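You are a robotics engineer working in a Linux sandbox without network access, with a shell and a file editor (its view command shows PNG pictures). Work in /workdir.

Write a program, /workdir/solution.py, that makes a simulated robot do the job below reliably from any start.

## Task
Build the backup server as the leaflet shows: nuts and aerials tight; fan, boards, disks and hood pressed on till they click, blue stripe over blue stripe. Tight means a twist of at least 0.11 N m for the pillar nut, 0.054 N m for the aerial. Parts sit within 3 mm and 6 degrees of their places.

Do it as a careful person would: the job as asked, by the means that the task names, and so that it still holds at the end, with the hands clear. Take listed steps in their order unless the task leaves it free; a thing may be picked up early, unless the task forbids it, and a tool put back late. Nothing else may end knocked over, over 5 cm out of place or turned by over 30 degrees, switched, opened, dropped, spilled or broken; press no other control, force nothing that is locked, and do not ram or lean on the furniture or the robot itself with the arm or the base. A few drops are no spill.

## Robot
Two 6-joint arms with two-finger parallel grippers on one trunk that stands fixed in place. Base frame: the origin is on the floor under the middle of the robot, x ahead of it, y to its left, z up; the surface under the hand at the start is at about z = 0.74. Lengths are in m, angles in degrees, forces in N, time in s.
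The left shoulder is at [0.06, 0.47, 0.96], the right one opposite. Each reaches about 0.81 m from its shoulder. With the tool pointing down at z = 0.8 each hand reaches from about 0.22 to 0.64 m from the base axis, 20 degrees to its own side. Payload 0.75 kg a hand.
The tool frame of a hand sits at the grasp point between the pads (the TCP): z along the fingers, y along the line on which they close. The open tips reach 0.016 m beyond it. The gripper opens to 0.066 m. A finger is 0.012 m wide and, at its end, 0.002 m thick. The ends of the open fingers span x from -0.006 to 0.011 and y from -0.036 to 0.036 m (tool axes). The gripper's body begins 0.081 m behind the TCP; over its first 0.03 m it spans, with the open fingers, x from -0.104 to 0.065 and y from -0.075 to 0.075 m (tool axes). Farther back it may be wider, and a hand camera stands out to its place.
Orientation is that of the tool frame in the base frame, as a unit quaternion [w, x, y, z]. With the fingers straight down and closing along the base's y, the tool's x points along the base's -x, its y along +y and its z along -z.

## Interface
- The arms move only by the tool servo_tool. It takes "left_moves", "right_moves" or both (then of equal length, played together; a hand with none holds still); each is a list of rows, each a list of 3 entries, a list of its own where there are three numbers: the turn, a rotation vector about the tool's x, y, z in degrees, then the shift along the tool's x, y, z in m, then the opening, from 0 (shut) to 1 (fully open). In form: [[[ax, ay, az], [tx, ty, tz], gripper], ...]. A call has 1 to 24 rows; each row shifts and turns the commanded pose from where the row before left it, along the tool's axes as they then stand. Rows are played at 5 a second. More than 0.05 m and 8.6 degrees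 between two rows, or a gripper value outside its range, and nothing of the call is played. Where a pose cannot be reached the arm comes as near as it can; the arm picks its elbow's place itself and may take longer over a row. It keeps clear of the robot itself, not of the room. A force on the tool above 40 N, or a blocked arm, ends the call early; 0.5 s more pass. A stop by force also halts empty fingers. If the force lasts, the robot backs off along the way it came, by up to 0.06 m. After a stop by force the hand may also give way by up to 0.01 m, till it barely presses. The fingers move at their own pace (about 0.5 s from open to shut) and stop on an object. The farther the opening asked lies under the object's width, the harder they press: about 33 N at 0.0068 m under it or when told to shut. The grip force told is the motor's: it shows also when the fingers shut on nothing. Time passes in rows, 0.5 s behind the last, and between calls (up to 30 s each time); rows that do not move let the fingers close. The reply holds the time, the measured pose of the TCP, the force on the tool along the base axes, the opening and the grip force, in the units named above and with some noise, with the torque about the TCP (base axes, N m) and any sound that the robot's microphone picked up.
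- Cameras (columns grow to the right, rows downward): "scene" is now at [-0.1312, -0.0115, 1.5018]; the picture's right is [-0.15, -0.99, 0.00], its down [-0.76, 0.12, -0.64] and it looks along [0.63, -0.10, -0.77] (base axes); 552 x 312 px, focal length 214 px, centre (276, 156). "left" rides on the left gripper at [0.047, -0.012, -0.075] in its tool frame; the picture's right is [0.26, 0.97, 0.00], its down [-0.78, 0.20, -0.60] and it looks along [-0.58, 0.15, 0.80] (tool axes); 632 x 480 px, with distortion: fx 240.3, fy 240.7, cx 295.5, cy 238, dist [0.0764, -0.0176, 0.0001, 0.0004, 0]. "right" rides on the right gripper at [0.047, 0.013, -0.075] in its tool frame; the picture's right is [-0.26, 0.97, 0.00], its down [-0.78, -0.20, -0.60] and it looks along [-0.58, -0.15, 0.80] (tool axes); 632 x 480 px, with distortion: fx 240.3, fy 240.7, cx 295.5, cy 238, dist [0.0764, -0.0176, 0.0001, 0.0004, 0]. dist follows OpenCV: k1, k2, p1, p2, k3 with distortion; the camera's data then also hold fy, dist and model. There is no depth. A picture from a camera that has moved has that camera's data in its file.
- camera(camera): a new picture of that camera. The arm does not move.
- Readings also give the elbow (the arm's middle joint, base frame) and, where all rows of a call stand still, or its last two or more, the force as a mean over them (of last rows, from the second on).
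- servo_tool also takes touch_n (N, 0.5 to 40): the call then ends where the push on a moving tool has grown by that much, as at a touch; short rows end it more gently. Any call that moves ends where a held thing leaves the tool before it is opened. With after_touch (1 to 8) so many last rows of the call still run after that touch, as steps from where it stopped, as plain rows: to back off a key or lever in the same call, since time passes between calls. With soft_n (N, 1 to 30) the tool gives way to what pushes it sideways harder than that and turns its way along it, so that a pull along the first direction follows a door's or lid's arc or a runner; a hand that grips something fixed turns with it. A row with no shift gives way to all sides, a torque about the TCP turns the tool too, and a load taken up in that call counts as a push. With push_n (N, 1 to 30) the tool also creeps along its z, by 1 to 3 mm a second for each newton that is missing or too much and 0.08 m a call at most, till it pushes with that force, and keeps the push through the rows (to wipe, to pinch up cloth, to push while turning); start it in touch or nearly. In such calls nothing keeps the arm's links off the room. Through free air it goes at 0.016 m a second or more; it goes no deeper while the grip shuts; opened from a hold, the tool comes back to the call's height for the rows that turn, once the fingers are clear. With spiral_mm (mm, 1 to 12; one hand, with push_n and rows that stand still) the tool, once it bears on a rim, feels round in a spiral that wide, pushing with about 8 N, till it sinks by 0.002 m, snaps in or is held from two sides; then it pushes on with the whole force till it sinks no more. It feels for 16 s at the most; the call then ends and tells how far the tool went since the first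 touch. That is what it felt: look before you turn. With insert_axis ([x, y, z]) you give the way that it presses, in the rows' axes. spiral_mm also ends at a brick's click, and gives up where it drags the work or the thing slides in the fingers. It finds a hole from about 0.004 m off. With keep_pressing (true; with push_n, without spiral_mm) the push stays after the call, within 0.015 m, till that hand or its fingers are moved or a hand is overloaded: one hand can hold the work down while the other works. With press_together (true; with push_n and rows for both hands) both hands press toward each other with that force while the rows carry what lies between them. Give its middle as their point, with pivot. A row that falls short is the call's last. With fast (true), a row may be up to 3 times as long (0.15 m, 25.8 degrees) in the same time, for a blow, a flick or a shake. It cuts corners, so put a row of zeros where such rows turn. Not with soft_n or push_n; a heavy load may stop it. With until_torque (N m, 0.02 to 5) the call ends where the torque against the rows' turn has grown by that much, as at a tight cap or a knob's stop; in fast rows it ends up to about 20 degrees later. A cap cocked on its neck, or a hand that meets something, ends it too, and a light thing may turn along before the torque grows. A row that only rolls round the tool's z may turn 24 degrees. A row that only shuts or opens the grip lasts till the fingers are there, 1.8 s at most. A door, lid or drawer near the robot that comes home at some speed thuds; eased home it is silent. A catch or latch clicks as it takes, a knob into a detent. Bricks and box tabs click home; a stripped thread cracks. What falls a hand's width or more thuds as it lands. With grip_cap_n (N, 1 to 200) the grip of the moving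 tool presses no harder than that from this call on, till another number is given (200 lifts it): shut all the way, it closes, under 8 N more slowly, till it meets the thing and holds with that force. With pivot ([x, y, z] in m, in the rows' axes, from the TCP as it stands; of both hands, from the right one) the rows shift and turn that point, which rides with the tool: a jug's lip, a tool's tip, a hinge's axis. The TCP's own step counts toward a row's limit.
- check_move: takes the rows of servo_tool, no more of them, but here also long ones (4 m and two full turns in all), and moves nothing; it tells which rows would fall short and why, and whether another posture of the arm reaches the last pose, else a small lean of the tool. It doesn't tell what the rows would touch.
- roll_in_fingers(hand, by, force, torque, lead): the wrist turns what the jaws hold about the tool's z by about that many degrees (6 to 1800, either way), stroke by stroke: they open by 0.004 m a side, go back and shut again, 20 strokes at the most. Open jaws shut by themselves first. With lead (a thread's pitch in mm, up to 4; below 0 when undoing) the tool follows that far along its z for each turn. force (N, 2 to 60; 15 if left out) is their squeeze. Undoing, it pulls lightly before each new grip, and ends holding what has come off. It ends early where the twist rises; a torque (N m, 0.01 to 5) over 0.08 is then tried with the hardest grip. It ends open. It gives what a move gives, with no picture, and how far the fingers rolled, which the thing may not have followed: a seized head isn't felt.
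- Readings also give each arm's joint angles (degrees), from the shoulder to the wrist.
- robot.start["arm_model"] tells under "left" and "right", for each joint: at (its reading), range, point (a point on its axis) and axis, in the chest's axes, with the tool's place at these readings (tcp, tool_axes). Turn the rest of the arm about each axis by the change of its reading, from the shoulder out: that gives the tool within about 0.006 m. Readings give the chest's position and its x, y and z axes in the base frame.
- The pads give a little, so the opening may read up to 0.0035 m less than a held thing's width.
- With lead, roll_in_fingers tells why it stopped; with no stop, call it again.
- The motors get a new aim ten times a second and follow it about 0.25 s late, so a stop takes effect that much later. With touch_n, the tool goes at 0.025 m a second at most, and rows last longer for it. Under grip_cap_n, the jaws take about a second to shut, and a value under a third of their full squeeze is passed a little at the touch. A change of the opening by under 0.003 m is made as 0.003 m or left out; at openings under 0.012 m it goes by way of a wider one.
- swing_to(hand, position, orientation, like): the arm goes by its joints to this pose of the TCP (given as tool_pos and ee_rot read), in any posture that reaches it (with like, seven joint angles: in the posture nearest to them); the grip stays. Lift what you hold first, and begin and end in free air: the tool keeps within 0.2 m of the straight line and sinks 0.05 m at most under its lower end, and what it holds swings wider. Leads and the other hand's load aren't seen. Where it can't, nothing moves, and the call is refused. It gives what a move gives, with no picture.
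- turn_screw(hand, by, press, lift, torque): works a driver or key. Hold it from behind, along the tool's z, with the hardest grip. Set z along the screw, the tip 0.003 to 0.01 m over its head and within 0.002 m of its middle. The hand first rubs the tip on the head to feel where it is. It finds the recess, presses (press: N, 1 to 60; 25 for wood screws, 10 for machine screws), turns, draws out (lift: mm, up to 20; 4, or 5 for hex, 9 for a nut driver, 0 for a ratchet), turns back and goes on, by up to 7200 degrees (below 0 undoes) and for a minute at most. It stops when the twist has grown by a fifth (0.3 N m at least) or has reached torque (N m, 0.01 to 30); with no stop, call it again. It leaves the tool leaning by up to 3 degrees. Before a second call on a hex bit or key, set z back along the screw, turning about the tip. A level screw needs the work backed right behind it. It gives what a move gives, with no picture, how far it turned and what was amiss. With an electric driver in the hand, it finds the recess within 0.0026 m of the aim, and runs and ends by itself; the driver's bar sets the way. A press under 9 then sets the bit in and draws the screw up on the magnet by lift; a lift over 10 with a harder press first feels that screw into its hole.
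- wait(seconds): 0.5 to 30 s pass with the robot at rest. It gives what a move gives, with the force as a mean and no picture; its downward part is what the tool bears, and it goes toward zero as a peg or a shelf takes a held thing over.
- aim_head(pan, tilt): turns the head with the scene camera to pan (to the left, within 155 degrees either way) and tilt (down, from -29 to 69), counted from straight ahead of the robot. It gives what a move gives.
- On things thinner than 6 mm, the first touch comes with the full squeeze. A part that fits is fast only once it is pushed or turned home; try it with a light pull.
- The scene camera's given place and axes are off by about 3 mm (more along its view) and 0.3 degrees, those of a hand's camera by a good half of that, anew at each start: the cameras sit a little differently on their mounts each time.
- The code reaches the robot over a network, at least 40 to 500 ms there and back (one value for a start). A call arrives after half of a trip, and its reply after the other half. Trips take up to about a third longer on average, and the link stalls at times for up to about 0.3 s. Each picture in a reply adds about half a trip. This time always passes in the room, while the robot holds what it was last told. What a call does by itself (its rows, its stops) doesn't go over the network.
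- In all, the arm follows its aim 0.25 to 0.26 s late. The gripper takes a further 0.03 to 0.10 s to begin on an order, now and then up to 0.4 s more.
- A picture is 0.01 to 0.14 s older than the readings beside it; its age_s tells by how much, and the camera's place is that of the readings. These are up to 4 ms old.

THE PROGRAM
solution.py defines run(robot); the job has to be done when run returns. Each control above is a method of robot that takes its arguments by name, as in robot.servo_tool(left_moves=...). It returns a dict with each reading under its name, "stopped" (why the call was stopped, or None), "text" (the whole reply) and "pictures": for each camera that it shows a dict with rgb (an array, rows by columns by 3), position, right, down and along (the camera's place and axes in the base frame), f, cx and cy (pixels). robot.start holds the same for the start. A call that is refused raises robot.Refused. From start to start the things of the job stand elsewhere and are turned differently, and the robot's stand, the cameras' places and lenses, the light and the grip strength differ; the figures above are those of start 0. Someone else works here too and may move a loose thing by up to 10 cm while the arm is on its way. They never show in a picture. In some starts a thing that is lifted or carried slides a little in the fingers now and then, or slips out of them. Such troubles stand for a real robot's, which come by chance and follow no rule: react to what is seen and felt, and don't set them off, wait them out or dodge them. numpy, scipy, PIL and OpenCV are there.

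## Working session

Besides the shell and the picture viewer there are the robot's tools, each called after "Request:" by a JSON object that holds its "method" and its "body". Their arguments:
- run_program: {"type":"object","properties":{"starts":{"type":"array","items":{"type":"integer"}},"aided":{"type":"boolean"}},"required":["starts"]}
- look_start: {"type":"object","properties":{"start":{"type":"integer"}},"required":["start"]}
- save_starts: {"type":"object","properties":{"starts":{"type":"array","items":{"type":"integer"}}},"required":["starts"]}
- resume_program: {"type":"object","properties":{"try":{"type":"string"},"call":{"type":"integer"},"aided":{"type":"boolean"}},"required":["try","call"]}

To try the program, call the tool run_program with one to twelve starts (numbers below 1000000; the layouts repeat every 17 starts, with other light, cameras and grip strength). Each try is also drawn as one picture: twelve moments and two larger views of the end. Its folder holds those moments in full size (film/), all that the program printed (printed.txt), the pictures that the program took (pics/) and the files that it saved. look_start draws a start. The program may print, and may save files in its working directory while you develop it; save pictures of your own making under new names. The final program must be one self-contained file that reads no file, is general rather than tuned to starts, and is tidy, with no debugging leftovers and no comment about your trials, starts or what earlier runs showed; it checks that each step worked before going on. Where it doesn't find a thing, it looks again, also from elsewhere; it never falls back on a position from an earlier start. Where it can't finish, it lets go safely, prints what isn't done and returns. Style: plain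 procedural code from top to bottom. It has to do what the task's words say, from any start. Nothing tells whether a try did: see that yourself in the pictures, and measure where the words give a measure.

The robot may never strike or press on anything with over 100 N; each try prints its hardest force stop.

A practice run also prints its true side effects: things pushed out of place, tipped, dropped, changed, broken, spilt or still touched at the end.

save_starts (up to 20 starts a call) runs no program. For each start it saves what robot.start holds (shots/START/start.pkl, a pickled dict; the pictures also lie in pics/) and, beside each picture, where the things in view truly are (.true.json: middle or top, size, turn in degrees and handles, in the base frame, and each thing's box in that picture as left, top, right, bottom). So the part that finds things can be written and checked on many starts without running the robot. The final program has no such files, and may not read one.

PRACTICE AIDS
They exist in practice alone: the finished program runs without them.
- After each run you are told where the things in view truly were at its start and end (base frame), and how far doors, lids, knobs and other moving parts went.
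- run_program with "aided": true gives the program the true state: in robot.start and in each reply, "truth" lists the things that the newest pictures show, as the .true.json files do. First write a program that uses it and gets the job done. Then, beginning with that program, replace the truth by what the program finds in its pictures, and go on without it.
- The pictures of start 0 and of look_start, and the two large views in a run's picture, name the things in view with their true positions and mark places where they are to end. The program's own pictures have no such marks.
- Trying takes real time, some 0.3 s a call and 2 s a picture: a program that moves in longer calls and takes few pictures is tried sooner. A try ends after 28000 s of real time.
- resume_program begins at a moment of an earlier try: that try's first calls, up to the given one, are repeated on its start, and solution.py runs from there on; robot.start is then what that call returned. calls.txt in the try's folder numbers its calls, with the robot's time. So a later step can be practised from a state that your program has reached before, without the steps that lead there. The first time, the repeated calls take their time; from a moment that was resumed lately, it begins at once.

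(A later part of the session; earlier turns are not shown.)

```bash
cd /workdir && cat src/70_fitting.py src/80_job.py
```

```text
# ---------------------------------------------------------------- fitting a held part

# How far over its seat a part first meets what guides it (mm), the parts that click home, and the twists that are tight.
ENTRIES = {"processor": 3.5, "heat sink": 11, "nut": 6.8, "fan": 3.6, "wireless card": 7.1, "memory": 7.1, "disk": 17.1,
           "hood": 12.6, "aerial": 6.8}
# How far over its seat a part may still be when it rests on its catch (mm).
CATCHES = {"disk": 2.8, "hood": 5}
CLICKING = ("fan", "wireless card", "memory", "disk", "hood")
TIGHT = {"nut": 0.11, "aerial": 0.054}
STROKE = 155 * DEG


def choose_seat(hand, name):
    """Of the turns with which the held part fits its seat, the easiest for this hand, in the frame of what takes it."""
    base, seat = SEATS[name]
    seats = seat @ seat_turns(name)
    costs = grip_costs(name, pose_of(base) @ seats, [grip is ARMS[hand]["grip"] for grip in GRIPS[kind_of(name)]])
    costs = costs[:, HANDS.index(hand)].min(1)
    if kind_of(name) in RODS:
        costs += 0.3 * readings_for(hand, pose_of(base) @ seats @ ARMS[hand]["grip"]["pose"])[:, 5]
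    return seats[costs.argmin()]


def off_seat(name, seat):
    """The twist from a part's seat to the part."""
    return to_twist(inverse(seat) @ between(SEATS[name][0], name))


def over(hand, seat, height):
    """The joint readings at which the held part is this high over its seat."""
    return holding(hand, pose_of(SEATS[held_by(hand)][0]) @ seat @ shift(z=height))


def side_view(hand):
    """The joint readings at which the other hand's camera best sees the held part from the side, or None."""
    name, watcher = held_by(hand), other(hand)
    points = apply(pose_of(name), balls_of(name)[:, :3])
    points = points[points[:, 2] < points[:, 2].min() + 0.035]
    eyes = np.array([frame(p=points.mean(0)) @ bearing @ spin(Y, dip * DEG) @ shift(z=-distance) @ twirl @ spin(X, -20 * DEG)
                     for bearing in spins(18) for dip in (118, 130) for distance in (0.2, 0.25, 0.3) for twirl in spins(8)])
    tools = eyes @ inverse(MOUNTS[watcher])
    joints, balls = readings_for(watcher, tools), hand_balls(FULL_WIDTH)
    holder = apply(pose_of(hand), hand_balls(ARMS[hand]["width"])[:, :3])
    aside = (tools[:, 1, 3] - pose_of(hand)[1, 3]) * np.sign(SHOULDERS[watcher][1])
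    best, most = None, 0
    for i in np.flatnonzero((joint_room(joints) > 6 * DEG) & (aside > 0.05) & (tools[:, 2, 2] < -0.25)):
        gap = norm(apply(tools[i], balls[::3, None, :3]) - holder[::3]).min()
        if gap > 0.06 and clearance(tools[i], balls, [watcher]) > 0.02:
            eye = inverse(eyes[i])
            seen = apply(eye, points)
            bodies = [(shape, eye @ pose) for shape, pose in bodies_before(watcher, name)]
            clear = (cast(seen / seen[:, 2:], bodies, eye[:3, 2])[0] > seen[:, 2]).mean()
            worth = clear * (0.4 + abs(eyes[i, :3, 2] @ pose_of(hand)[:3, 1])) * (2 - tools[i, 2, 2]) / norm(seen.mean(0))
            best, most = (joints[i], worth) if worth > most else (best, most)
    return best


def watch(hand):
    """Learns from the other hand's camera how the held part stands to its seat."""
    name, watcher, joints = held_by(hand), other(hand), side_view(hand)
    if joints is not None:
        set_width(watcher, FULL_WIDTH)
        travel(watcher, joints)
        view = look(watcher, SEATS[name][0])
        any(notice(view, name, slip(hand, *far)) for far in ([(1.5, 2)] if name == "hood" else [(3, 5), (5, 14)]))
        park(watcher)


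def line_up(hand, seat, height, watched):
    """Holds the part this high over its seat, going by pictures that show both. The hood hides its seat from its own hand."""
    name = held_by(hand)
    bases = [] if name == "hood" else [SEATS[name][0]]
    travel(hand, raised(hand, over(hand, seat, height), 0.03))
    loosen("case", creep(0.5, 0.3))
    look(hand, *bases)
    if watched or name == "hood":
        watch(hand)
    move(hand, [over(hand, seat, height + 3 * MM)], 6 * MM, free=kind_of(name) not in EDGE_ON)
    look(hand, *bases)
    settle(hand, over(hand, seat, height), 1.0 * MM)


def push_down(hand, seat, height, force, rows=3):
    """Brings the held part to this height over its seat, pushing straight down with this force. Gives where it got to."""
    glide(hand, over(hand, seat, min(height, off_seat(held_by(hand), seat)[2] - 1 * MM)), rows, force)
    return off_seat(held_by(hand), seat)


def tipped(name, seat):
    """True if a card has gone aside as it does when one corner is caught and it turns between the pads."""
    return kind_of(name) in EDGE_ON and norm(off_seat(name, seat)[:2]) > 4 * MM


def follow_down(hand, seat):
    """Lets a part that has found its guide slide down it. True if it comes near its seat."""
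    name = held_by(hand)
    near, height = CATCHES.get(kind_of(name), 3.8) * MM, off_seat(name, seat)[2]
    for force in (3, 3, 3, 5, 8):
        if height > near - 1 * MM and not clicked():
            before, height = height, push_down(hand, seat, max(height - 5 * MM, 0), force)[2]
            if not clicked() and (height > max(before - 1.5 * MM, near + 2.5 * MM) or tipped(name, seat)):
                return False
    return height < near or clicked()


def stud_height(hand, seat):
    """Sets the held rod on its stud, well off the middle. Gives how high over its seat that is."""
    entry = ENTRIES[kind_of(held_by(hand))] * MM
    top = max(entry, push_down(hand, seat @ shift(y=3.7 * MM), entry - 1.5 * MM, 2, 5)[2])
    glide(hand, over(hand, seat, top + 2.5 * MM), 4)
    return top


def trial_shift(hand, attempt):
    """How far from its seat a part is tried next: a card to and fro along its slot, anything else in a spiral."""
    if kind_of(held_by(hand)) in EDGE_ON:
        return np.cross(ARMS[hand]["grip"]["pads"][:3, 1], Z) * (-1) ** attempt * (1.5 + 0.2 * attempt) * MM
    return turn(Z, 2.4 * attempt) @ X * (0.5 + 0.25 * attempt) * MM


def enter(hand, seat, again):
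    """Touches the part down lightly, each time a little elsewhere, till it goes in. Gives the seat as it was felt."""
    name = held_by(hand)
    kind, entry, correction = kind_of(name), ENTRIES[kind_of(name)] * MM, np.zeros(6)
    SESSION["heard"], is_rod = "", kind in RODS
    for first in range(0, 12, 3):
        line_up(hand, seat, entry + (5 if is_rod else 3) * MM, kind in EDGE_ON and (first > 0 or again))
        top = stud_height(hand, seat) if is_rod else entry
        for attempt in range(first, first + 3):
            aim = seat @ shift(*trial_shift(hand, attempt) * (attempt > first))
            off = push_down(hand, aim @ from_twist(correction), top - 3.5 * MM, 2 * (entry < 10 * MM), 5) + correction
            felt, aside = aim @ shift(*off[:2], top - entry), norm(off_seat(name, seat)[:2])
            if is_rod and off[2] < top - 2 * MM and aside < 4 * MM:
                return felt
            if not is_rod and off[2] < top - 1.3 * MM and (name != "fan" or aside < 2 * MM) and follow_down(hand, felt):
                return felt
            correction -= 0.4 * np.clip(off, -3 * MM, 3 * MM) * (1, 1, 0, 0, 0, 0)
            top, turned = max(top, off[2]) if is_rod else top, tipped(name, felt) or off_seat(name, seat)[2] < top - 7 * MM
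            glide(hand, over(hand, seat, max(top, off[2]) + 2.5 * MM), 4)
            if turned:
                break
        if kind in EDGE_ON:
            square_up(hand)
    raise Trouble("the " + name + " does not go in")


def clicked():
    return "snap" in SESSION["heard"] or "click" in SESSION["heard"]


def stands_proud(name, seat):
    """True if a part lies beside its seat or has a corner up."""
    points = balls_of(name)[:, :3]
    gaps = apply(inverse(seat) @ between(SEATS[name][0], name), points) - points
    return gaps[:, 2].max() > 1.2 * MM or norm(gaps[:, :2]).max() > 3.5 * MM


def press_home(hand, seat, felt):
    """Pushes the held part home and lets it go."""
    name = held_by(hand)
    base, clicks = SEATS[name][0], kind_of(name) in CLICKING
    for forces in ((9, 14, 19, 24), (14, 24, 29, 33)) if clicks else ((5,),):
        for force in forces:
            if not clicked() and not tipped(name, felt):
                push_down(hand, felt, 0, force)
        if clicks and not clicked():
            glide(hand, over(hand, felt, off_seat(name, felt)[2] + 3 * MM), 4)
    if not (clicked() if clicks else off_seat(name, felt)[2] < 2.5 * MM):
        if kind_of(name) in EDGE_ON:
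            square_up(hand)
        raise Trouble("the " + name + " does not go home")
    let_go(hand, base)
    note(name, base, seat, spread(0.3, 0.3))
    rise(hand, 0.03)
    view = look(hand, base)
    if not clicks and notice(view, name, spread(1.5, 2)) and stands_proud(name, seat):
        attach(name, None)
        raise Trouble("the " + name + " is off its seat")
    note(name, base, seat, spread(0.3, 0.3))


def twist_on(hand):
    """The torque against a roll to the right, as the motors tell it."""
    return -ARMS[hand]["torque"] @ pose_of(hand)[:3, 2]


def lasting_twist(hand, idle, least):
    """Rolls on in small steps while the twist beyond `idle` stays over `least`. Gives the twists that it read."""
    twists = [twist_on(hand)]
    while len(twists) < 10 and np.mean(twists) - idle > least:
        roll(hand, ARMS[hand]["aim"][5] + 2.5 * DEG)
        twists.append(twist_on(hand))
    return twists


def take_again(hand, name):
    """Opens the hand, turns it back and closes it on a rod that stands on its stud. Gives the wrist's own friction."""
    grip = ARMS[hand]["grip"]
    roll(hand, -STROKE, grip["opening"])
    friction = -twist_on(hand)
    loosen(root_of(name), creep(1, 1))
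    look(hand, SEATS[name][0])
    goals = readings_for(hand, pose_of(name) @ spins(72) @ grip["pose"] @ shift(-0.7 * MM))
    settle(hand, goals[np.abs(goals[:, 5] + STROKE).argmin()], 1.0 * MM)
    close_on(hand, name, grip)
    relax(hand)
    return friction


def screw_home(hand):
    """Turns a rod down its thread, stroke by stroke, till the pads slip on it with a twist that is tight."""
    name = held_by(hand)
    (base, seat), tight, idle = SEATS[name], TIGHT[kind_of(name)], [0.05] * 3
    relax(hand)
    note(name, base, seat @ shift(z=1.5 * MM), spread(0.1, 0.1))
    for _ in range(16):
        idle.append(take_again(hand, name))
        for end in np.linspace(-STROKE, STROKE - 20 * DEG, 5)[1:]:
            roll(hand, end)
            twists = lasting_twist(hand, np.mean(idle), 0.5 * tight + 0.01)
            if len(twists) == 10:
                break
            idle += twists
        if len(twists) == 10 and np.mean(twists[1:]) - np.mean(idle) > tight:
            relax(hand)
            set_width(hand, ARMS[hand]["grip"]["opening"])
            note(name, base, seat, spread(0.1, 0.1))
            back_off(hand, name)
            return
    raise Trouble("the " + name + " does not get tight")


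def take_in_place(name):
    """Grips a part that is on its seat but not yet fast; a rod is gripped along its axis. Gives the hand."""
    poses, grips = stances(name)[0], GRIPS[kind_of(name)]
    costs = grip_costs(name, poses, [grip["fits"] and not (kind_of(name) in RODS and grip["lean"]) for grip in grips])
    if not np.isfinite(costs.min()):
        raise OutOfReach("the " + name + " is out of reach")
    stance, h, g = np.unravel_index(costs.argmin(), costs.shape)
    pick(HANDS[h], name, poses[stance], grips[g])
    return HANDS[h]


def start_thread(hand, seat):
    """Gives a rod on its stud the first turns. A leaning hand cannot turn it, and leaves it there."""
    name = held_by(hand)
    if push_down(hand, seat, ENTRIES[kind_of(name)] * MM / 2, 0)[2] > (ENTRIES[kind_of(name)] - 0.5) * MM:
        raise Trouble("the " + name + " does not stay on its stud")
    if not ARMS[hand]["grip"]["lean"]:
        roll(hand, STROKE)
        return
    let_go(hand, SEATS[name][0])
    note(name, SEATS[name][0], SEATS[name][1] @ shift(z=2 * MM), spread(0.3, 0.3))
    back_off(hand, name)


def fit(name):
    """Brings a part to its seat and makes it fast there."""
    if not in_place(name):
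        again = bool(holder_of(name))
        hand = fetch(name)
        seat = choose_seat(hand, name)
        felt = enter(hand, seat, again)
        if kind_of(name) in RODS:
            start_thread(hand, felt)
    if in_place(name):
        SESSION["heard"], seat = "", between(SEATS[name][0], name)
        felt = seat
        hand = take_in_place(name)
    if kind_of(name) in RODS:
        screw_home(hand)
    else:
        press_home(hand, seat, felt)


# ---------------------------------------------------------------- the job

def step_back():
    """After a step has gone wrong: frees the hands of what is fixed and lifts them clear."""
    for hand in HANDS:
        if held_by(hand) == "case":
            release_case(hand)
        if not held_by(hand) and ARMS[hand]["opening"] == 0:
            set_width(hand, ARMS[hand]["width"] + 0.01)
        if clearance(pose_of(hand), moving_balls(hand), [hand]) < 0.015:
            rise(hand, 0.04)


def build_in(name):
    """Fits one part, trying anew when something goes wrong. True if it is home."""
    names, stuck = list(SEATS)[list(SEATS).index(name):], False
    for attempt in range(10):
        try:
            if attempt:
                step_back()
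            find_strays()
            if attempt and holder_of(name) and kind_of(name) not in EDGE_ON + LARGE:
                ARMS[holder_of(name)]["grip"]["cost"] += 0.3
                set_down(name)
            if stuck:
                bring_case([name] + names, 3)
            elif not in_place(name) and not holder_of(name):
                if name == "processor" or work_costs(pose_of("case")[None], [name])[0] > 2.5:
                    bring_case(names)
            fit(name)
            return True
        except (Trouble, SESSION["robot"].Refused) as trouble:
            print("Setback with the " + name + ":", trouble)
            stuck = isinstance(trouble, OutOfReach) and not stuck
    return False


def lower_and_open(hand):
    """Lets go of a part where it is, as low as it will go."""
    for _ in range(30):
        if clearance(pose_of(hand), moving_balls(hand), [hand]) > 6 * MM:
            glide(hand, raised(hand, ARMS[hand]["joints"], -8 * MM), 2)
    let_go(hand, None)
    rise(hand, 0.05)


def withdraw():
    """Leaves the hands empty and clear of the work."""
    for hand in HANDS:
        for step in (step_back, lambda: held_by(hand) and set_down(held_by(hand)),
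                     lambda: held_by(hand) and lower_and_open(hand), lambda: park(hand)):
            try:
                step()
            except (Trouble, SESSION["robot"].Refused) as trouble:
                print("Setback in withdrawing:", trouble)


def run(robot):
    wake_arms(robot)
    undone = list(SEATS)
    try:
        first_survey()
        while undone and build_in(undone[0]):
            del undone[0]
    except (Trouble, robot.Refused) as trouble:
        print("Cannot begin:", trouble)
    withdraw()
    print("Not done: " + ", ".join(undone) if undone else "The server is built.")
```

```bash
cd /workdir && cat src/25_parts.py src/40_arms.py src/42_room.py
```

```text
# ---------------------------------------------------------------- the parts, in mm, from the middle of their underside

SIDES = (-1, 1)


def case_solids():
    solids = block(0, 0, 98.5, 73.5, 2.3, 8.7, "black") + fence(0, 0, 94.6, 69.6, 2.2, 8.7, 21.3, "black")
    solids += block(0, 0, 92.4, 67.4, 8, 12.3, "board", 0) + block(0, -73.5, 30, 0.2, 5, 8.5, "blue")
    solids += block(-33, 0, 22.15, 22.15, 12.3, 16.9, "black") + block(-33, 0, 15.15, 15.15, 16.8, 17, "gold")
    for i in SIDES:
        for j in SIDES:
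            solids += block(-33 + i * 20.9, j * 16.2, 1.25, 6, 17, 19.9, "black", 0)
            solids += block(-33 + i * 16.2, j * 20.9, 6, 1.25, 17, 19.9, "black", 0)
        solids += rod(-33, i * 44, 4.3, 12.3, 21.6, "brass", 0) + rod(-33, i * 44, 1.6, 21.6, 32.6, "steel")
    solids += fence(-68.1, -55, 17.85, 4.85, 2.55, 12.3, 19.5, "blue")
    for memory, disk in ((-79, 45), (13, 77)):
        solids += fence(memory, 0, 4.8, 37.7, 2.5, 12.3, 19.5, "white") + fence(disk, 0, 7.85, 53.2, 2.5, 12.3, 29.5, "black")
    return solids


def hood_solids():
    solids = block(0, 0, 98.5, 73.5, 0, 86, "hood") + block(0, 0, 39.15, 7.1, 86, 103.4, "grey")
    for i in SIDES:
        solids += rod(i * 75, 52, 5, 86, 88.9, "brass", 0.4) + rod(i * 75, 52, 2.7, 88.9, 94.9, "brass")
    for x in np.linspace(-81.8, -16.75, 16):
        solids += block(x, -38.5, 1.05, 20.85, 86, 86.05, "grey", 0.25)
    return solids


def sink_solids():
    solids = block(0, 0, 23.2, 23.8, 0, 22, "fins")
    for x in np.linspace(-22.3, 22.3, 13):
        solids += block(x, 0, 0.9, 23.8, 22, 22.3, "steel", 0.15)
    for j in SIDES:
        solids += block(0, j * 24.7, 23, 0.8, 22.3, 25.9, "steel") + block(0, j * 37.6, 7.65, 14, 0, 4, "steel")
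        solids += rod(0, j * 44, 2.85, 4, 4.05, "grey")
    return solids


def card_holder_solids():
    solids = block(0, 0, 45, 132.5, 0, 14, "wood") + fence(0, -112.6, 20, 6.6, 4, 14, 20.6, "wood")
    for i in SIDES:
        solids += fence(i * 22.2, -49.2, 6.6, 40.15, 4, 14, 20.6, "wood") + fence(i * 22.2, 68.3, 9.5, 55.1, 4, 14, 27.3, "wood")
    return solids


def peg_holder_solids():
    return (block(0, 0, 115, 25, 0, 14, "wood") + block(-87, 0, 12, 12, 14, 22, "wood", 0)
            + [s for x in (-39.5, 5.5, 50.5, 95.5) for s in rod(x, 0, 1.7, 14, 22, "wood", 0)])


def memory_solids():
    return block(0, 0, 0.85, 35, 0, 30, "green") + [s for y in (-25.7, -8.57, 8.57, 25.7)
                                                    for s in block(0, y, 2.1, 6.45, 7.2, 26.9, "chip")]


SHAPES = {kind: make_shape(solids) for kind, solids in {
    "case": case_solids(),
    "shaded case": (block(0, 0, 98.5, 73.5, 2.3, 8.7, "dark") + block(0, 0, 94.6, 69.6, 8.7, 21.3, "dark")
                    + block(0, -73.5, 30, 0.2, 5, 8.5, "blue")),
    "hood": hood_solids(),
    "heat sink": sink_solids(),
    "card holder": card_holder_solids(),
    "peg holder": peg_holder_solids(),
    "memory": memory_solids(),
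    "processor": block(0, 0, 19, 19, 0.4, 1, "board") + block(0, 0, 16, 16, 1, 4.7, "lid"),
    "fan": block(0, 0, 23, 23, 0, 12, "grey") + rod(0, 0, 20.9, 12, 12.05, "red", 0.5),
    "nut": rod(0, 0, 4.5, 0.2, 22.5, "brass") + rod(0, 0, 7.4, 22.5, 33.6, "brass"),
    "wireless card": block(0, 0, 15, 0.8, 0, 32, "azure") + block(0, 0, 11.2, 1.8, 7, 28.5, "steel"),
    "disk": block(0, 0, 5, 50, 0, 70, "steel") + block(0, 0, 5.05, 40.5, 52.7, 64.1, "red", 0.5),
    "aerial": rod(0, 0, 6.8, 0, 20.5, "black") + rod(0, 0, 6.25, 20.5, 84.3, "black", taper=0.63),
}.items()}


def at(x, y, z):
    return shift(x * MM, y * MM, z * MM)


# Where the holders keep their parts, and where the leaflet puts each part: (on what, where).
STORES = {
    "processor": ("peg holder", at(-87.3, 0, 21.2)),
    "aerial 1": ("peg holder", at(50.5, 0, 14)),
    "aerial 2": ("peg holder", at(95.5, 0, 14)),
    "wireless card": ("card holder", at(0, -112.5, 13.6)),
    "memory 1": ("card holder", at(-22.2, -49.1, 13.6)),
    "memory 2": ("card holder", at(22.2, -49.1, 13.6)),
    "disk 1": ("card holder", at(-22.2, 68.5, 13.4)),
    "disk 2": ("card holder", at(22.2, 68.5, 13.4)),
}
SEATS = {
    "processor": ("case", at(-33, 0, 17)),
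    "heat sink": ("case", at(-33, 0, 22)),
    "nut 1": ("case", at(-33, -44, 26)),
    "nut 2": ("case", at(-33, 44, 26)),
    "fan": ("heat sink", at(0, 0, 22.3)),
    "wireless card": ("case", at(-68.05, -55, 12.4)),
    "memory 1": ("case", at(-79, 0, 12.4)),
    "memory 2": ("case", at(13, 0, 12.4)),
    "disk 1": ("case", at(45, 0, 12.4)),
    "disk 2": ("case", at(77, 0, 12.4)),
    "hood": ("case", at(0, 0, 8.7)),
    "aerial 1": ("hood", at(-75, 52, 88.9)),
    "aerial 2": ("hood", at(75, 52, 88.9)),
}
RODS = ("nut", "aerial")
EDGE_ON = ("wireless card", "memory", "disk", "case")
HOLDERS = ("card holder", "peg holder")
LARGE = ("case", "hood") + HOLDERS
THINGS = ("case",) + HOLDERS + tuple(SEATS)


def kind_of(name):
    return name.rstrip(" 12")


def shape_of(name):
    return SHAPES[kind_of(name)]


# ---------------------------------------------------------------- moving the arms

# The joints sag under gravity and have a dead band, so each aim is set beyond its goal by both.
SAG = np.array([[0, 0, 0], [-2.5, -2.1, -0.55], [0, -2.0, -0.5], [0, 0, -2.6], [0, 0, -2.6], [0, 0, 0]]) * DEG
DEAD_BAND = np.array([0.32, 0.15, 0.35, 0.1, 0.07, 0.26]) * DEG
BAND_PER_SAG = np.array([0, 0.55, 0, 0, 0, 0])
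FULL_WIDTH = 0.066
LEVERS = np.array([1, 1, 1, 0.05, 0.05, 0.05])

ARMS = {}
SESSION = {}


class Trouble(Exception):
    """A step did not go as it should."""


class OutOfReach(Trouble):
    """A step cannot be done where things now stand."""


def lose(name):
    """Breaks off the step, so that this thing and what it stands on are looked for before the next try."""
    SESSION["astray"] |= {name, root_of(name) if name in NODES else name}
    raise Trouble("the " + name + " is not where it was")


def listen(reply):
    SESSION["heard"] += "".join(line for line in reply.get("text", "").splitlines() if "heard" in line)
    return reply


def take_readings(reply):
    for hand in HANDS:
        joints = np.delete(reply[hand + "_joint angles"], 2) * DEG * JOINT_SIGNS[hand]
        slope = jacobian(hand, joints)[:3] * 0.035 * DEG
        gap = reply[hand + "_tool_pos"] - tool_pose(hand, joints)[:3, 3]
        joints += slope.T @ np.linalg.solve(slope @ slope.T + (0.08 * MM) ** 2 * np.eye(3), gap) * 0.035 * DEG
        ARMS[hand].update(joints=joints, width=reply[hand + "_width"], squeeze=reply[hand + "_grasp_force"],
                          force=np.array(reply[hand + "_wrist_force"]), torque=np.array(reply[hand + "_wrist_torque"]))
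        stand_at(hand, joints)
    return listen(reply)


def sag(hand, joints):
    frames = joint_frames(hand, joints)
    elbow, wrist, tcp = frames[2][:3, 3], frames[3][:3, 3], apply(frames[5], HAND_LENGTH * Z)
    links = np.array([elbow - SHOULDERS[hand], wrist - elbow, tcp - wrist])
    axes = np.array([T[:3, :3] @ axis for T, axis in zip(frames, JOINT_AXES)])
    return (SAG * (axes @ np.cross(links, -Z).T)).sum(1)


def yielding(hand, joints, wrench):
    """How far the aims must lie beyond the joints for the tool to exert this force and torque."""
    return jacobian(hand, joints).T @ wrench / STIFFNESS


def on_part(hand, joints, force):
    """The wrench at the TCP that puts this force on the middle of the held part."""
    held = held_by(hand)
    lever = tool_pose(hand, joints)[:3, :3] @ NODES[held]["pose"][:3, 3] if held else np.zeros(3)
    return np.r_[force, np.cross(lever, force)]


def lead(hand, joints, ways):
    """How far each aim must lie beyond its joint to move it this way (-1 or 1), or to leave it at rest (0)."""
    droop = sag(hand, joints) + yielding(hand, joints, on_part(hand, joints, ARMS[hand]["load"] * Z))
    low, high = ARMS[hand]["slack"] + ARMS[hand]["drift"] + droop + np.outer((-1, 1), DEAD_BAND + BAND_PER_SAG * np.abs(droop))
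    return (high + low) / 2 + ways * np.maximum(high - low, 0) / 2


def check_hold(hand, stopped):
    name = held_by(hand)
    if name and ("left the tool" in (stopped or "") or ARMS[hand]["width"] < 0.2 * ARMS[hand]["grip"]["width"]):
        ARMS[hand]["load"] = 0.0
        pose = pose_of(name)
        del NODES[name]
        if name == "case":
            note(name, None, flat(pose[0, 3], pose[1, 3], heading(pose)), creep(8, 4))
        lose(name)


def play(hand, rows, aim):
    """Plays rows that end at these joint aims. Gives the reason if the hand was stopped on the way."""
    stopped = None
    while rows and not stopped:
        stopped = take_readings(SESSION["robot"].servo_tool(**{hand + "_moves": rows[:24]}))["stopped"]
        rows = rows[24:]
    ARMS[hand]["aim"] = aim
    if stopped:
        hold_still(hand)
    check_hold(hand, stopped)
    return stopped


def opening_rows(hand, width):
    """The row that brings the fingers to this width while the hand stands still."""
    if width is None:
        return []
    ARMS[hand]["opening"] = float(np.clip(width / FULL_WIDTH, 0, 1))
    return [[[0, 0, 0], [0, 0, 0], ARMS[hand]["opening"]]]


def set_width(hand, width):
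    play(hand, opening_rows(hand, width) * 2, ARMS[hand]["aim"])


def send(hand, aims):
    """Leads the hand through these joint aims."""
    rows = []
    for last, aim in zip([ARMS[hand]["aim"]] + aims, aims):
        whole = to_twist(inverse(tool_pose(hand, last)) @ tool_pose(hand, aim))
        count = 1 + int(max(norm(whole[:3]) / 0.045, norm(whole[3:]) / (8 * DEG), np.abs(aim - last).max() / (9 * DEG)))
        poses = [tool_pose(hand, joints) for joints in np.linspace(last, aim, count + 1)]
        steps = [to_twist(inverse(a) @ b) for a, b in zip(poses, poses[1:])]
        rows += [[(step[3:] / DEG).tolist(), step[:3].tolist(), ARMS[hand]["opening"]] for step in steps]
    return play(hand, rows, aims[-1])


def roll(hand, angle, width=None):
    """Turns the last joint alone to this angle, after bringing the fingers to this width."""
    aim, rows = ARMS[hand]["aim"], opening_rows(hand, width)
    count = 1 + int(abs(angle - aim[5]) / (23 * DEG))
    rows += [[[0, 0, (angle - aim[5]) / count / DEG], [0, 0, 0], ARMS[hand]["opening"]]] * count
    return play(hand, rows, np.r_[aim[:5], angle])


def ways_between(hand, start, goal):
    return np.sign(goal - start) * (np.abs(goal - start) * norm(jacobian(hand, start).T * LEVERS) > 0.2 * MM)


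def aims_between(hand, start, goal, rows):
    """Aims that ease the joints from one posture to another, and rest there for a row."""
    ways = ways_between(hand, start, goal)
    shares = (1 - np.cos(np.linspace(0.5 if rows > 3 else 1.5, np.pi, rows + 1)[1:])) / 2
    return [joints + lead(hand, joints, ways) for joints in start + np.outer(np.r_[shares, 1], goal - start)]


def glide(hand, goal, rows, push=0.0):
    """Moves straight to these joint readings, at the end pushing down with this force if something is in the way."""
    aims = aims_between(hand, ARMS[hand]["joints"], goal, rows)
    if push:
        aims[-1:] = [aims[-1] + yielding(hand, goal, on_part(hand, goal, -push * Z)) * share for share in (0.4, 0.8, 1, 1)]
    return send(hand, aims)


def relax(hand):
    glide(hand, ARMS[hand]["joints"], 1)


def move(hand, stops, pace=0.03, free=True):
    """Moves by way of these joint readings, with this many metres to a row. In free air it learns from its misses."""
    arm, aims = ARMS[hand], []
    for start, goal in zip([arm["joints"]] + stops, stops):
        way = max(norm(jacobian(hand, (start + goal) / 2)[:3] @ (goal - start)), np.abs(goal - start).max() * 0.3)
        arm["drift"] *= 0.85 * np.exp(-way / 0.1)
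        aims += aims_between(hand, start, goal, 2 + int(way / pace))
    if send(hand, aims):
        raise Trouble("the " + hand + " hand met something")
    if free:
        ways, short = ways_between(hand, start, goal), np.clip(goal - arm["joints"], -0.6 * DEG, 0.6 * DEG)
        arm["slack"] += np.where([ways < 0, ways > 0], 0.12 * short, 0.04 * short * np.abs(ways))
        arm["drift"] += 0.4 * short * np.abs(ways)


def settle(hand, goal, tolerance=0.8 * MM, free=True):
    """Brings the joint readings to the goal."""
    for allowed in tolerance * np.linspace(1, 2, 7):
        if norm(jacobian(hand, goal) @ (goal - ARMS[hand]["joints"]) * LEVERS) > allowed:
            move(hand, [goal], 6 * MM, free)


def aim_anew(hand, aim):
    """Sets the joints' aims outright: the sum of many rows strays from them, and a stop loses track of them."""
    pose = tool_pose(hand, aim)
    x, y, z, w = Rotation.from_matrix(pose[:3, :3]).as_quat()
    like = np.insert(aim * JOINT_SIGNS[hand] / DEG, 2, 0)
    try:
        take_readings(SESSION["robot"].swing_to(hand=hand, position=pose[:3, 3].tolist(), orientation=[w, x, y, z], like=like.tolist()))
    except SESSION["robot"].Refused:
        pass
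    ARMS[hand]["aim"] = aim


def hold_still(hand):
    aim_anew(hand, ARMS[hand]["joints"] + lead(hand, ARMS[hand]["joints"], 0))


def wake_arms(robot):
    SESSION.update(robot=robot, heard="", astray=set(), dim=set(), origins={}, misses=[])
    note_hands()
    for hand in HANDS:
        ARMS[hand] = dict(opening=1.0, load=0.0, slack=np.zeros((2, 6)), drift=np.zeros(6))
    take_readings(robot.start)
    for hand in HANDS:
        hold_still(hand)


# ---------------------------------------------------------------- room to move

DECK_FRONT, DECK_TOP = 0.185, 0.836
TIP = np.array([3.3, 0, 16.66]) * MM


def finger_balls():
    """Points on a finger with its pad in y = 0, each with the margin that it is to keep."""
    shares = np.array([0, 0.04, 0.09, 0.15, 0.22, 0.3, 0.4, 0.52, 0.65, 0.8, 1])[:, None]
    edges = (((8.6, 0), (25.5, 1)), ((-1.9, 0), (-24, 5)), ((8.6, 2), (21, 30)), ((-1.9, 2), (-22, 30)), ((3.3, 2), (0, 30)),
             ((3.3, 0), (0, 0)))
    balls = [np.array([*tip, 16.7, 0]) + shares * (np.array([*root, -45, 2]) - [*tip, 16.7, 0]) for tip, root in edges]
    return np.vstack(balls + [(x, y, z, 7) for x in (-22, 0, 24) for y in (8, 24) for z in (-51, -64, -77)]) * MM


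def body_balls():
    """The rail of the fingers, the camera before it, the block behind it, and the wrist."""
    rail = [(x, y, -95, 16) for x in (-14, 0, 14) for y in np.linspace(-64, 64, 9)]
    camera = [(x, y, -84, 13) for x in (38, 54) for y in (-13, 13)]
    block = [(x, y, z, 16) for x in (-93, -74, -55) for y in (-15, 0, 15) for z in (-95, -114)]
    return np.array(rail + camera + block + [(0, 0, -130, 40), (0, 0, -165, 48), (0, 0, -200, 55)], float) * MM


FINGER_BALLS, BODY_BALLS = finger_balls(), body_balls()


def hand_balls(width):
    return np.vstack([(FINGER_BALLS + (0, width / 2, 0, 0)) * (1, side, 1, 1) for side in SIDES] + [BODY_BALLS])


def balls_of(name):
    """Points all over a thing, in its own frame."""
    shape = shape_of(name)
    if "balls" not in shape:
        points = np.vstack([shape["points"]] + [solid_corners(solid) for solid in shape["solids"]])
        pitch = norm(shape["high"] - shape["low"]) / 22
        points = points[np.unique(np.round(points / pitch), axis=0, return_index=True)[1]]
        shape["balls"] = np.c_[points, np.zeros(len(points))]
    return shape["balls"]


def moved_balls(pose, balls):
    return np.c_[apply(pose, balls[:, :3]), balls[:, 3]]


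def shape_gaps(shape, points, within):
    """How far points lie outside a shape; exact only where that is less than `within`."""
    gaps = np.maximum(shape["low"] - points, points - shape["high"]).max(-1)
    near = gaps < within
    gaps[near] = np.maximum.reduceat(points[near] @ shape["planes"][:, :3].T + shape["planes"][:, 3], shape["first"], axis=1).min(1)
    return gaps


def clearance(poses, balls, but=(), table=True, enough=0.03):
    """For each pose, the least gap between these balls and the room, leaving out some things and what rides on them."""
    points = np.einsum("...ij,bj->...bi", poses[..., :3, :3], balls[:, :3]) + poses[..., None, :3, 3]
    x, z = points[..., 0], points[..., 2]
    gaps = np.minimum(np.maximum(x - DECK_FRONT, z - DECK_TOP), 0.8 * (SESSION.get("far", 1) - x) + 0.55 * (z - TABLE_Z))
    gaps = np.minimum(gaps, z - TABLE_Z) if table else gaps
    for name in THINGS:
        if name in NODES and not any(rides_on(name, other) for other in but):
            gaps = np.minimum(gaps, shape_gaps(shape_of(name), apply(inverse(pose_of(name)), points), enough + balls[:, 3]))
    return np.minimum((gaps - balls[:, 3]).min(-1), enough)


def moving_balls(hand):
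    """The hand as it is now, with what it holds."""
    held = held_by(hand)
    return np.vstack([hand_balls(ARMS[hand]["width"])] + ([moved_balls(NODES[held]["pose"], balls_of(held))] if held else []))


def true_poses(hand, readings):
    return np.array([tool_pose(hand, joints + NODES[hand]["offsets"]) for joints in readings]) @ NODES[hand]["pose"]


def raised(hand, joints, height):
    """The posture in which the hand is this much higher, drawn back toward its shoulder as far as its reach demands."""
    pose = tool_pose(hand, joints)
    back = unit((SHOULDERS[hand] - pose[:3, 3]) * (1, 1, 0))
    options = joints_for(hand, frame(p=height * Z + np.outer(np.arange(0, 0.15, 0.005), back)) @ pose)
    options[:, 5] = joints[5] + wrap(options[:, 5] - joints[5])
    return np.clip(options[np.minimum(joint_room(options), 0).argmax()], JOINT_LOW, JOINT_HIGH)


def path_clearance(hand, stops):
    readings = [joints for a, b in zip(stops, stops[1:]) for joints in np.linspace(a, b, 3 + int(np.abs(b - a).max() / (2.5 * DEG)))]
    return clearance(true_poses(hand, readings), moving_balls(hand), [hand]).min()


def travel(hand, goal):
    """Up, across and down to these joint readings, clear of all that is known; a load is carried no higher than needed."""
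    start, balls = ARMS[hand]["joints"], moving_balls(hand)
    ends = true_poses(hand, [start, goal])
    lows = [(apply(pose, balls[:, :3])[:, 2] - balls[:, 3]).min() - TABLE_Z for pose in ends]
    paths = [[start, goal]] if norm(ends[0, :3, 3] - ends[1, :3, 3]) < 0.06 and np.abs(goal - start).max() < 0.5 else []
    paths += [[start] + [raised(hand, end, height - low) for end, low in zip((start, goal), lows) if low < height - 0.01] + [goal]
              for height in ((0.035, 0.06, 0.09) if held_by(hand) else ()) + (0.13, 0.17, 0.21, 0.25)]
    wanted = min(0.8 * clearance(ends, balls, [hand]).min() - 1 * MM, 0.02)
    rooms = [min(path_clearance(hand, path), wanted) for path in paths]
    if max(rooms) < min(wanted, 0):
        raise OutOfReach("there is no free way for the " + hand + " hand")
    move(hand, paths[int(np.argmax(rooms))][1:])
    aim_anew(hand, ARMS[hand]["aim"])


def rise(hand, height):
    move(hand, [raised(hand, ARMS[hand]["joints"], height)], 6 * MM)


def park(hand):
    goal = joints_for(hand, frame(DOWN, (0.28, SHOULDERS[hand][1], 1.04)))
    if np.abs(goal - ARMS[hand]["joints"]).max() > 8 * DEG:
        travel(hand, goal)
```

```bash
cd /workdir && cat src/45_looking.py src/50_grips.py
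```

```text
# ---------------------------------------------------------------- looking

def take_view(hand):
    view = make_view(listen(SESSION["robot"].camera(camera=hand))["pictures"][hand])
    view.update(hand=hand, width=ARMS[hand]["width"], joints=joints_for(hand, view["told"] @ inverse(MOUNTS[hand])))
    ARMS[hand]["joints"] = view["joints"]
    stand_at(hand, view["joints"])
    return view


def recall(view):
    """Puts the hand, in thought, where it was when it took this view."""
    stand_at(view["hand"], view["joints"])
    return view


def back_to_now():
    for hand in HANDS:
        stand_at(hand, ARMS[hand]["joints"])


def fingers_of(hand, width):
    return [(FINGERS[side], pose_of(hand) @ shift(y=side * width / 2)) for side in SIDES]


def bodies_before(hand, but=None):
    """All known things, the gap before the table, and the other hand if it is at work, with their poses."""
    worker = other(hand)
    return ([(shape_of(name), pose_of(name)) for name in THINGS if name in NODES and name != but]
            + [(FLOOR, shift(SESSION.get("near", 0.18), 0, TABLE_Z))]
            + (fingers_of(worker, ARMS[worker]["width"]) + [(HAND_BODY, pose_of(worker))] if held_by(worker) else []))


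def bodies_in(view, but=None):
    """The hand's own fingers and all that is before them, with their poses in the camera's frame."""
    eye = inverse(pose_of(view["hand"] + " camera"))
    return [(shape, eye @ pose) for shape, pose in fingers_of(view["hand"], view["width"]) + bodies_before(view["hand"], but)]


def take_in(view, name, fit, floor):
    """Lets the filter learn from a fit, but never more than `floor` allows."""
    soften = np.linalg.inv(np.eye(6) + fit["told"] @ floor)
    learn(view["hand"] + " camera", name, soften @ fit["told"], soften @ (fit["told"] + fit["trust"]) @ fit["twist"])


def finger_edges(view, pose):
    """Points on those outlines of the two fingers that stand dark against what lies behind them."""
    tip, heel = np.array([8.54, 0.05, 16.66]), np.array([-1.85, 0.05, 16.66])
    lines = ((tip, heel, np.linspace(0.25, 0.75, 5)), (heel, np.array([-23.14, 5.72, -45]), np.linspace(0.04, 0.85, 30)),
             (tip, np.array([19.95, 30.21, -45]), np.linspace(0.04, 0.45, 30)))
    points = np.vstack([a + np.outer(shares, b - a) for a, b, shares in lines]) * MM + Y * view["width"] / 2
    steps = np.vstack([np.tile(unit(b - a), (len(shares), 1)) for a, b, shares in lines]) * MM
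    points, steps, inside = (np.vstack([v * (1, side, 1) for side in SIDES]) for v in (points, steps, 0 * points + points.mean(0)))
    edges = dict(points=points, steps=steps, signed=np.ones(len(points), bool))
    pixels, normals = edge_pixels(view, edges, pose)
    outward = np.sign(((pixels - project(view, apply(pose, inside))) * normals).sum(1))
    return dict(edges, change=np.outer(outward, (150.0, 150, 150)))


def look_at_fingers(view):
    """The empty fingers tell how the camera sits on its mount."""
    hand = view["hand"]
    pose, doubt = between(hand + " camera", hand), doubt_between(hand + " camera", hand)
    edges, trust = finger_edges(view, pose), np.linalg.inv(doubt)
    twist, told, share = settle_twist(view, edges, pose, likely_twists(view, edges, pose, doubt, 1)[0], trust, 3)
    if share > 0.5:
        take_in(view, hand, dict(twist=twist, told=told, trust=trust), spread(0.3, 0.3))


def calibrate(views):
    """Looks at each hand's fingers before the brightest background that its views offer."""
    for hand in HANDS:
        own = [view for view in views if view["hand"] == hand]
        merged = dict(own[-1], image=np.max([view["image"] for view in own], axis=0))
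        merged.pop("slopes", None)
        look_at_fingers(recall(merged))


def fit_thing(view, name, extra=0):
    camera = view["hand"] + " camera"
    doubt = doubt_between(camera, name) + spread(0.05, 0.05) + extra
    shaded = name == "case" and holder_of("hood") and norm(between("case", "hood")[:2, 3]) < 0.05
    shape = SHAPES["shaded case"] if shaded else shape_of(name)
    return fit_shape(view, shape, between(camera, name), doubt, bodies_in(view, name), pose_of(camera)[2, :3])


def notice(view, name, shifted=np.zeros((6, 6)), mover=None):
    """Looks for a thing where it should be, or within the doubt `shifted` by which it or `mover` may have gone.

    True if it is there, False if not, None if this view cannot tell.
    """
    fit = fit_thing(view, name, shifted)
    if fit is None:
        return None
    if fit["share"] < (0.42 if shifted.any() else 0.22 if root_of(name) in SESSION["dim"] else 0.33) or fit["surprise"] > 6:
        return False
    shape = shape_of(name)
    loosen(mover or name, shifted)
    take_in(view, name, fit, spread_about(frame(p=fit["edges"]["points"].mean(0)), 0.12, 0.012 / norm(shape["high"] - shape["low"])))
    return True


def face_of(name):
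    """What shows of a thing: of the closed case, that is the hood."""
    return "hood" if name == "case" and in_place("hood") else name


def creep(shifts, turns):
    """The doubt that comes of a thing sliding on the table."""
    return spread((shifts, shifts, 0.1), (0.1, 0.1, turns))


def slip(hand, shifts, turns):
    """The doubt that comes of the held part sliding between the pads."""
    return spread_about(ARMS[hand]["grip"]["pads"], (shifts, 0.03, shifts), (0.1, turns, 0.1))


def shown(view, name):
    """How large a thing stands in a view, counting only what is not hidden."""
    eye, shape = inverse(pose_of(recall(view)["hand"] + " camera")), shape_of(name)
    probes = np.array([(x, y, 0.8) for x in np.linspace(0, 1, 4) for y in np.linspace(0, 1, 4)])
    points = apply(eye @ pose_of(name), shape["low"] + (shape["high"] - shape["low"]) * probes)
    clear = in_picture(view, project(view, points)) & (points[:, 2] > 0.02)
    others = bodies_in(view, name)[:len(FINGERS) if name in HOLDERS else None]
    clear &= cast(points / points[:, 2:], others, eye[:3, 2])[0] > points[:, 2]
    return clear.mean() ** 2 * max(-unit(points.mean(0)) @ eye[:3, 2], 0) / norm(points.mean(0))


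def make_sure(view, name):
    """Learns from a view where a thing is, and what it rides on. Breaks off if they are gone."""
    root = root_of(name)
    seen = [notice(view, face_of(root))]
    if seen == [False]:
        seen = [any(notice(view, face_of(root), creep(*far), root) for far in ((3, 2), (8, 4)))]
    if face_of(name) != face_of(root) and (seen != [False] or kind_of(name) not in EDGE_ON):
        seen.append(notice(view, face_of(name)))
    if False in seen and True not in seen:
        lose(root)


def look(hand, *names):
    """Takes a picture and learns from it where the held part and these things are."""
    view, held = take_view(hand), held_by(hand)
    if held is None:
        look_at_fingers(view)
    elif kind_of(held) not in EDGE_ON:
        loosen(held, slip(hand, 0.25, 0.25))
        if notice(view, held) is False:
            notice(view, held, slip(hand, 4, 9))
    for name in names:
        make_sure(view, name)
    return view


def look_round(view, but=None):
    """Checks that the other things in plain view are still in their places."""
    for name in THINGS:
        if name in NODES and NODES[name]["parent"] is None and name not in SESSION["dim"] | {but}:
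            if shown(view, face_of(name)) > 3:
                make_sure(view, name)


# ---------------------------------------------------------------- ways to hold the parts

LEANS = (0, -8, 8, -16, 16, -24, 24, -32, 32, -40, 40)


def pinch(point, axis, width, depth, leans=LEANS, cost=0.0, play=5, fits=32, tip=TIP):
    """Grips at a point of a part (mm) that close along an axis and lean about it, the tips `depth` beyond the point.

    With a lean of up to `fits` degrees, a grip also serves to fit the part.
    """
    grips = []
    for lean in leans:
        for side in SIDES:
            along = turn(axis, lean * DEG) @ (X if axis is Z else -Z)
            pads = frame(np.array([np.cross(side * axis, along), side * axis, along]).T, np.array(point) * MM)
            reach = depth - 4 * abs(np.sin(lean * DEG)) * (fits > 0)
            grips.append(dict(pads=pads, pose=pads @ frame(p=reach * MM * Z - tip), width=width * MM, lean=lean,
                              opening=min(width + 2 * play, 66) * MM, cost=cost, fits=abs(lean) <= fits and axis is not Z))
    return grips


GRIPS = {
    "processor": [grip for axis in (X, Y) for grip in pinch((0, 0, 2.5), axis, 38, 2.2, LEANS[:7])],
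    "heat sink": pinch((0, 0, 14), X, 46.2, 8) + pinch((0, 0, 18), X, 46.2, 4, cost=0.3, play=3),
    "fan": [grip for axis in (X, Y) for grip in pinch((0, 0, 7), axis, 46, 4.5)],
    "nut": (pinch((0, 0, 29), Y, 14.8, 5.5, (0,), fits=0, tip=TIP * Z)
            + pinch((0, 0, 28), Y, 14.8, 4, (-38, -44, -52, -67, -82, -97, -112, -127), fits=0)
            + pinch((0, 0, 28), Y, 14.8, 3, (-33, -44, -82, -120, -131), cost=0.3, play=11, fits=0)
            + pinch((0, 0, 28), Y, 14.8, 3, (-60, -82, -104), cost=0.3, play=2.5, fits=0)
            + pinch((0, 0, 14), Y, 9, 3, (-67, -82, -97), cost=0.3, play=4, fits=0)
            + pinch((0, 0, 12), Y, 9, 1, (-37, -52, -112, -127), cost=0.6, play=8, fits=0)
            + pinch((0, 0, 17), Z, 33.6, 2.5, (0,), cost=0.5, play=4, fits=0)
            + pinch((0, 0, 17), Z, 33.6, 0.5, (-45, -25, 25, 45), cost=0.8, fits=0)),
    "wireless card": pinch((0, 0, 25), Y, 4, 9, play=4),
    "memory": pinch((0, 0, 24), X, 4, 9, play=3.5),
    "disk": pinch((0, 0, 60), X, 10, 10, play=4),
    "hood": [grip for x in (0, -20, 20) for grip in pinch((x, 0, 96), Y, 14, 8, LEANS + (-48, 48), abs(x) / 50, fits=48)],
    "aerial": (pinch((0, 0, 16), Y, 13.6, 7, (0,), play=9, fits=0, tip=TIP * Z)
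               + pinch((0, 0, 14), Y, 13.6, 6, (-20, -30, -40, -50), cost=0.3, play=7, fits=50)
               + pinch((0, 0, 55), Y, 10, 2.5, (-45, -68, -92, -115), fits=0)),
    "peg holder": pinch((-87, 0, 19), Y, 24, 2.5, LEANS[:5], play=4),
    "case": (pinch((45, 0, 21.5), X, 15.8, 7, play=4) + pinch((13, 0, 16.5), X, 9.56, 3, cost=0.3)
             + pinch((77, 0, 23.5), X, 15.8, 6, cost=0.7, play=3.5) + pinch((-79, 0, 16.5), X, 9.56, 3, cost=1.5, play=3.5)
             + [grip for y in (-68.6, 68.6) for grip in pinch((0, y, 17.5), Y, 2, 4, cost=1.5, play=4)]
             + pinch((0, 0, 104.7), Y, 14, 8)),
}
WEIGHTS = {"hood": 2.0, "heat sink": 0.5, "disk": 0.8}
# How far the hand must be able to go straight up from a part on its seat (mm).
HEADROOM = {"hood": 50, "disk": 22, "aerial": 60}


def spins(count):
    return spin(Z, np.arange(count) * 2 * np.pi / count)


def stances(name):
    """The poses that a part may be taken to have when it is gripped, and what each costs.

    A rod looks the same when it is spun, and a lying one swings into line between the closing pads.
    """
    pose = pose_of(name)
    if kind_of(name) not in RODS or holder_of(name):
        return pose[None], np.zeros(1)
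    if abs(pose[2, 2]) > 0.9:
        return pose @ spins(24), np.zeros(24)
    pose = pose @ spin(Z, np.arctan2(pose[2, 1], pose[2, 0]) + np.pi)
    head = shift(*apply(pose, 0.65 * shape_of(name)["high"] * Z))
    roll, skew = np.array([(roll, skew) for roll in (0, -11, 11, -22, 22) for skew in (0, -12, 12, -24, 24, -36, 36)]).T
    return head @ spin(Z, skew * DEG) @ inverse(head) @ pose @ spin(Z, roll * DEG), np.abs(roll) / 40 + np.abs(skew) / 40


def picking_costs(name):
    """The stances of a part where it is now, and the cost of each grip on each."""
    poses, extra = stances(name)
    if holder_of(name):
        return poses, np.array([[[0 if held_by(hand) == name and ARMS[hand]["grip"] is grip else np.inf
                                  for grip in GRIPS[kind_of(name)]] for hand in HANDS]])
    costs = grip_costs(name, poses) + extra[:, None, None]
    for i, grip in enumerate(GRIPS[kind_of(name)] if kind_of(name) in RODS else ()):
        fingers = np.einsum("sij,bj->sbi", inverse(pose_of(name)) @ poses @ grip["pose"], hand_points(grip["opening"]))
        beside = norm((inverse(pose_of(name)) @ poses @ grip["pads"])[:, :2, 3]) > 7 * MM
        costs[beside | (shape_gaps(shape_of(name), fingers[..., :3], 1).min(1) < 2 * MM), :, i] = np.inf
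    return poses, costs


def hand_points(width):
    return hand_balls(width) * (1, 1, 1, 0) + (0, 0, 0, 1)


def seat_of(name):
    """Where a part belongs; where what takes it is not in place yet, where it will belong."""
    base, seat = SEATS[name]
    return (pose_of(base) if base == "case" or in_place(base) else seat_of(base)) @ seat


def seat_turns(name):
    """The turns about its own axis with which a part fits its seat."""
    return spins({"heat sink": 2, "fan": 4, "nut": 24, "aerial": 24}.get(kind_of(name), 1))


def ease(hand, tools):
    """What it costs a hand to work at these poses: more when it leans or is near a limit, and endless beyond."""
    room = joint_room(readings_for(hand, tools))
    give = norm(within_reach(hand, tools)[..., :3, 2] - tools[..., :3, 2]) / DEG
    return np.where(room > 0, 0.9 * (1 - tools[..., 2, 2] ** 2) + 0.4 * np.maximum(1 - room / (12 * DEG), 0) ** 2 + 0.4 * give, np.inf)


def grip_costs(name, poses, wanted=True, headroom=10):
    """The cost of each grip of each hand on a part at each of these poses; endless where it is not to be had."""
    grips = GRIPS[kind_of(name)]
    tools = poses[:, None] @ np.array([grip["pose"] for grip in grips])
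    costs = np.stack([np.maximum(ease(hand, tools), ease(hand, above(tools, headroom * MM))) for hand in HANDS], 1)
    costs += [grip["cost"] for grip in grips] + np.where(wanted, 0, np.inf)
    for i, grip in enumerate(grips):
        balls = hand_balls(grip["opening"])
        live = np.flatnonzero(np.isfinite(costs[:, :, i]).any(1))
        lowest = (tools[live, i, 2, :3] @ balls[:, :3].T - balls[:, 3]).min(1, initial=1) + tools[live, i, 2, 3]
        costs[live[lowest < TABLE_Z - 1.5 * MM], :, i] = np.inf
        live = live[lowest >= TABLE_Z - 1.5 * MM]
        gaps = clearance(tools[live, i], balls, [name], table=False, enough=4 * MM)
        costs[live, :, i] += np.where(gaps > -1 * MM, 0.5 * (1 - gaps / (4 * MM)) ** 2, np.inf)[:, None]
    return costs


def unblocked(name):
    """For each grip on a thing, whether what rides on the thing leaves room for it."""
    return np.array([clearance(pose_of(name) @ grip["pose"], hand_balls(grip["opening"]), table=False) > -1.5 * MM
                     for grip in GRIPS[kind_of(name)]])


def fitting_costs(name):
    kind = kind_of(name)
    return grip_costs(name, seat_of(name) @ seat_turns(name), [grip["fits"] for grip in GRIPS[kind]], HEADROOM.get(kind, 10))


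# ---------------------------------------------------------------- planning a part's way to its seat

def room_map(but, overhang=0.0):
    """For each cell of the table, how far it is from the edges and from all things but these."""
    taken = np.any([covered(name, 0) for name in THINGS if name in NODES and not any(rides_on(name, b) for b in but)], axis=0)
    return np.minimum(SESSION["bare"] + overhang * (SESSION["bare"] > 0), distance_from(taken) - CELL / 2)


def footprint_room(name, poses, room):
    """The least value of a map of the table under a thing, at each of these poses."""
    shape = shape_of(name)
    steps = [np.linspace(low, high, 2 + int((high - low) / 0.022)) for low, high in zip(shape["low"], shape["high"])]
    steps[2] = steps[2][:1] if poses[..., 2, 2].min() > 0.99 else steps[2]
    least = np.full(poses.shape[:-2], np.inf)
    for point in np.stack(np.meshgrid(*steps), -1).reshape(-1, 3):
        cell = np.clip(np.round((poses[..., :2, :3] @ point + poses[..., :2, 3] - CELLS[0, 0]) / CELL), 0, np.array(room.shape) - 1)
        least = np.minimum(least, room[cell[..., 0].astype(int), cell[..., 1].astype(int)])
    return least


def resting_places(name, room):
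    """Free places for a part, as poses by spot and by turn, and what each costs."""
    rests = [np.eye(4)] + ([LYING["nut"]] if kind_of(name) == "nut" else [])
    spots = CELLS[::4, ::4][room[::4, ::4] > 0.012]
    spots = spots[np.argsort(-np.minimum(footprint_room(name, frame(p=np.c_[spots, 0 * spots[:, 0]])[:, None] @ spins(8), room).max(1), 0.05)
                             + 0.1 * np.abs(spots[:, 1]))]
    chosen = []
    for spot in spots:
        if all(norm(spot - taken) > 0.02 + 0.1 * abs(spot[1]) for taken in chosen) and len(chosen) < 70:
            chosen.append(spot)
    poses = np.array([shift(*spot, TABLE_Z) @ spins(24) @ rest for spot in chosen for rest in rests])
    gaps = footprint_room(name, poses, room)
    return poses, np.where(gaps > 0.008, 1 + 0.5 * np.maximum(1 - gaps / 0.03, 0) ** 2, np.inf)


def next_hop(name, fitting, room=None):
    """The first hop of the best way to the seat: the part's stance, the hand, the grip and where to leave it.

    That last is None where this grip serves to fit the part. With `room` given, the part is left within it in any case.
    """
    grips, fitting = GRIPS[kind_of(name)], fitting.min(0)
    starts, now = picking_costs(name)
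    direct = togo = fitting + (0 if room is None else np.inf)
    if (now + togo).min() > 1.3 and kind_of(name) not in EDGE_ON:
        poses, tolls = resting_places(name, room_map([name]) if room is None else room)
        tolls += norm(poses[..., :2, 3] - pose_of(name)[:2, 3])
        spins_freely = (kind_of(name) in RODS) & (poses[:, :, 2, 2] > 0.9)
        wanted = np.isfinite(tolls).reshape(-1, 1, 1) & ([grip["cost"] == 0 or grip["fits"] for grip in grips] | np.isfinite(now).any((0, 1)))
        costs = grip_costs(name, poses.reshape(-1, 4, 4), wanted).reshape(*tolls.shape, *fitting.shape)
        togo = fitting
        for _ in range(4):
            onward = np.minimum((costs + togo).min((2, 3)), np.inf if room is None else 9)
            onward = np.where(spins_freely, onward.min(1, keepdims=True), onward)
            via = (costs + (onward + tolls)[..., None, None]).reshape(-1, *fitting.shape)
            togo = np.minimum(fitting, via.min(0))
        togo = np.minimum(direct, via.min(0))
    if not np.isfinite((now + togo).min()):
        raise OutOfReach("no grip leads the " + name + " to its seat")
    stance, hand, grip = np.unravel_index((now + togo).argmin(), now.shape)
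    target = None if togo[hand, grip] == direct[hand, grip] else poses.reshape(-1, 4, 4)[via[:, hand, grip].argmin()]
    return starts[stance], HANDS[hand], grips[grip], target
```

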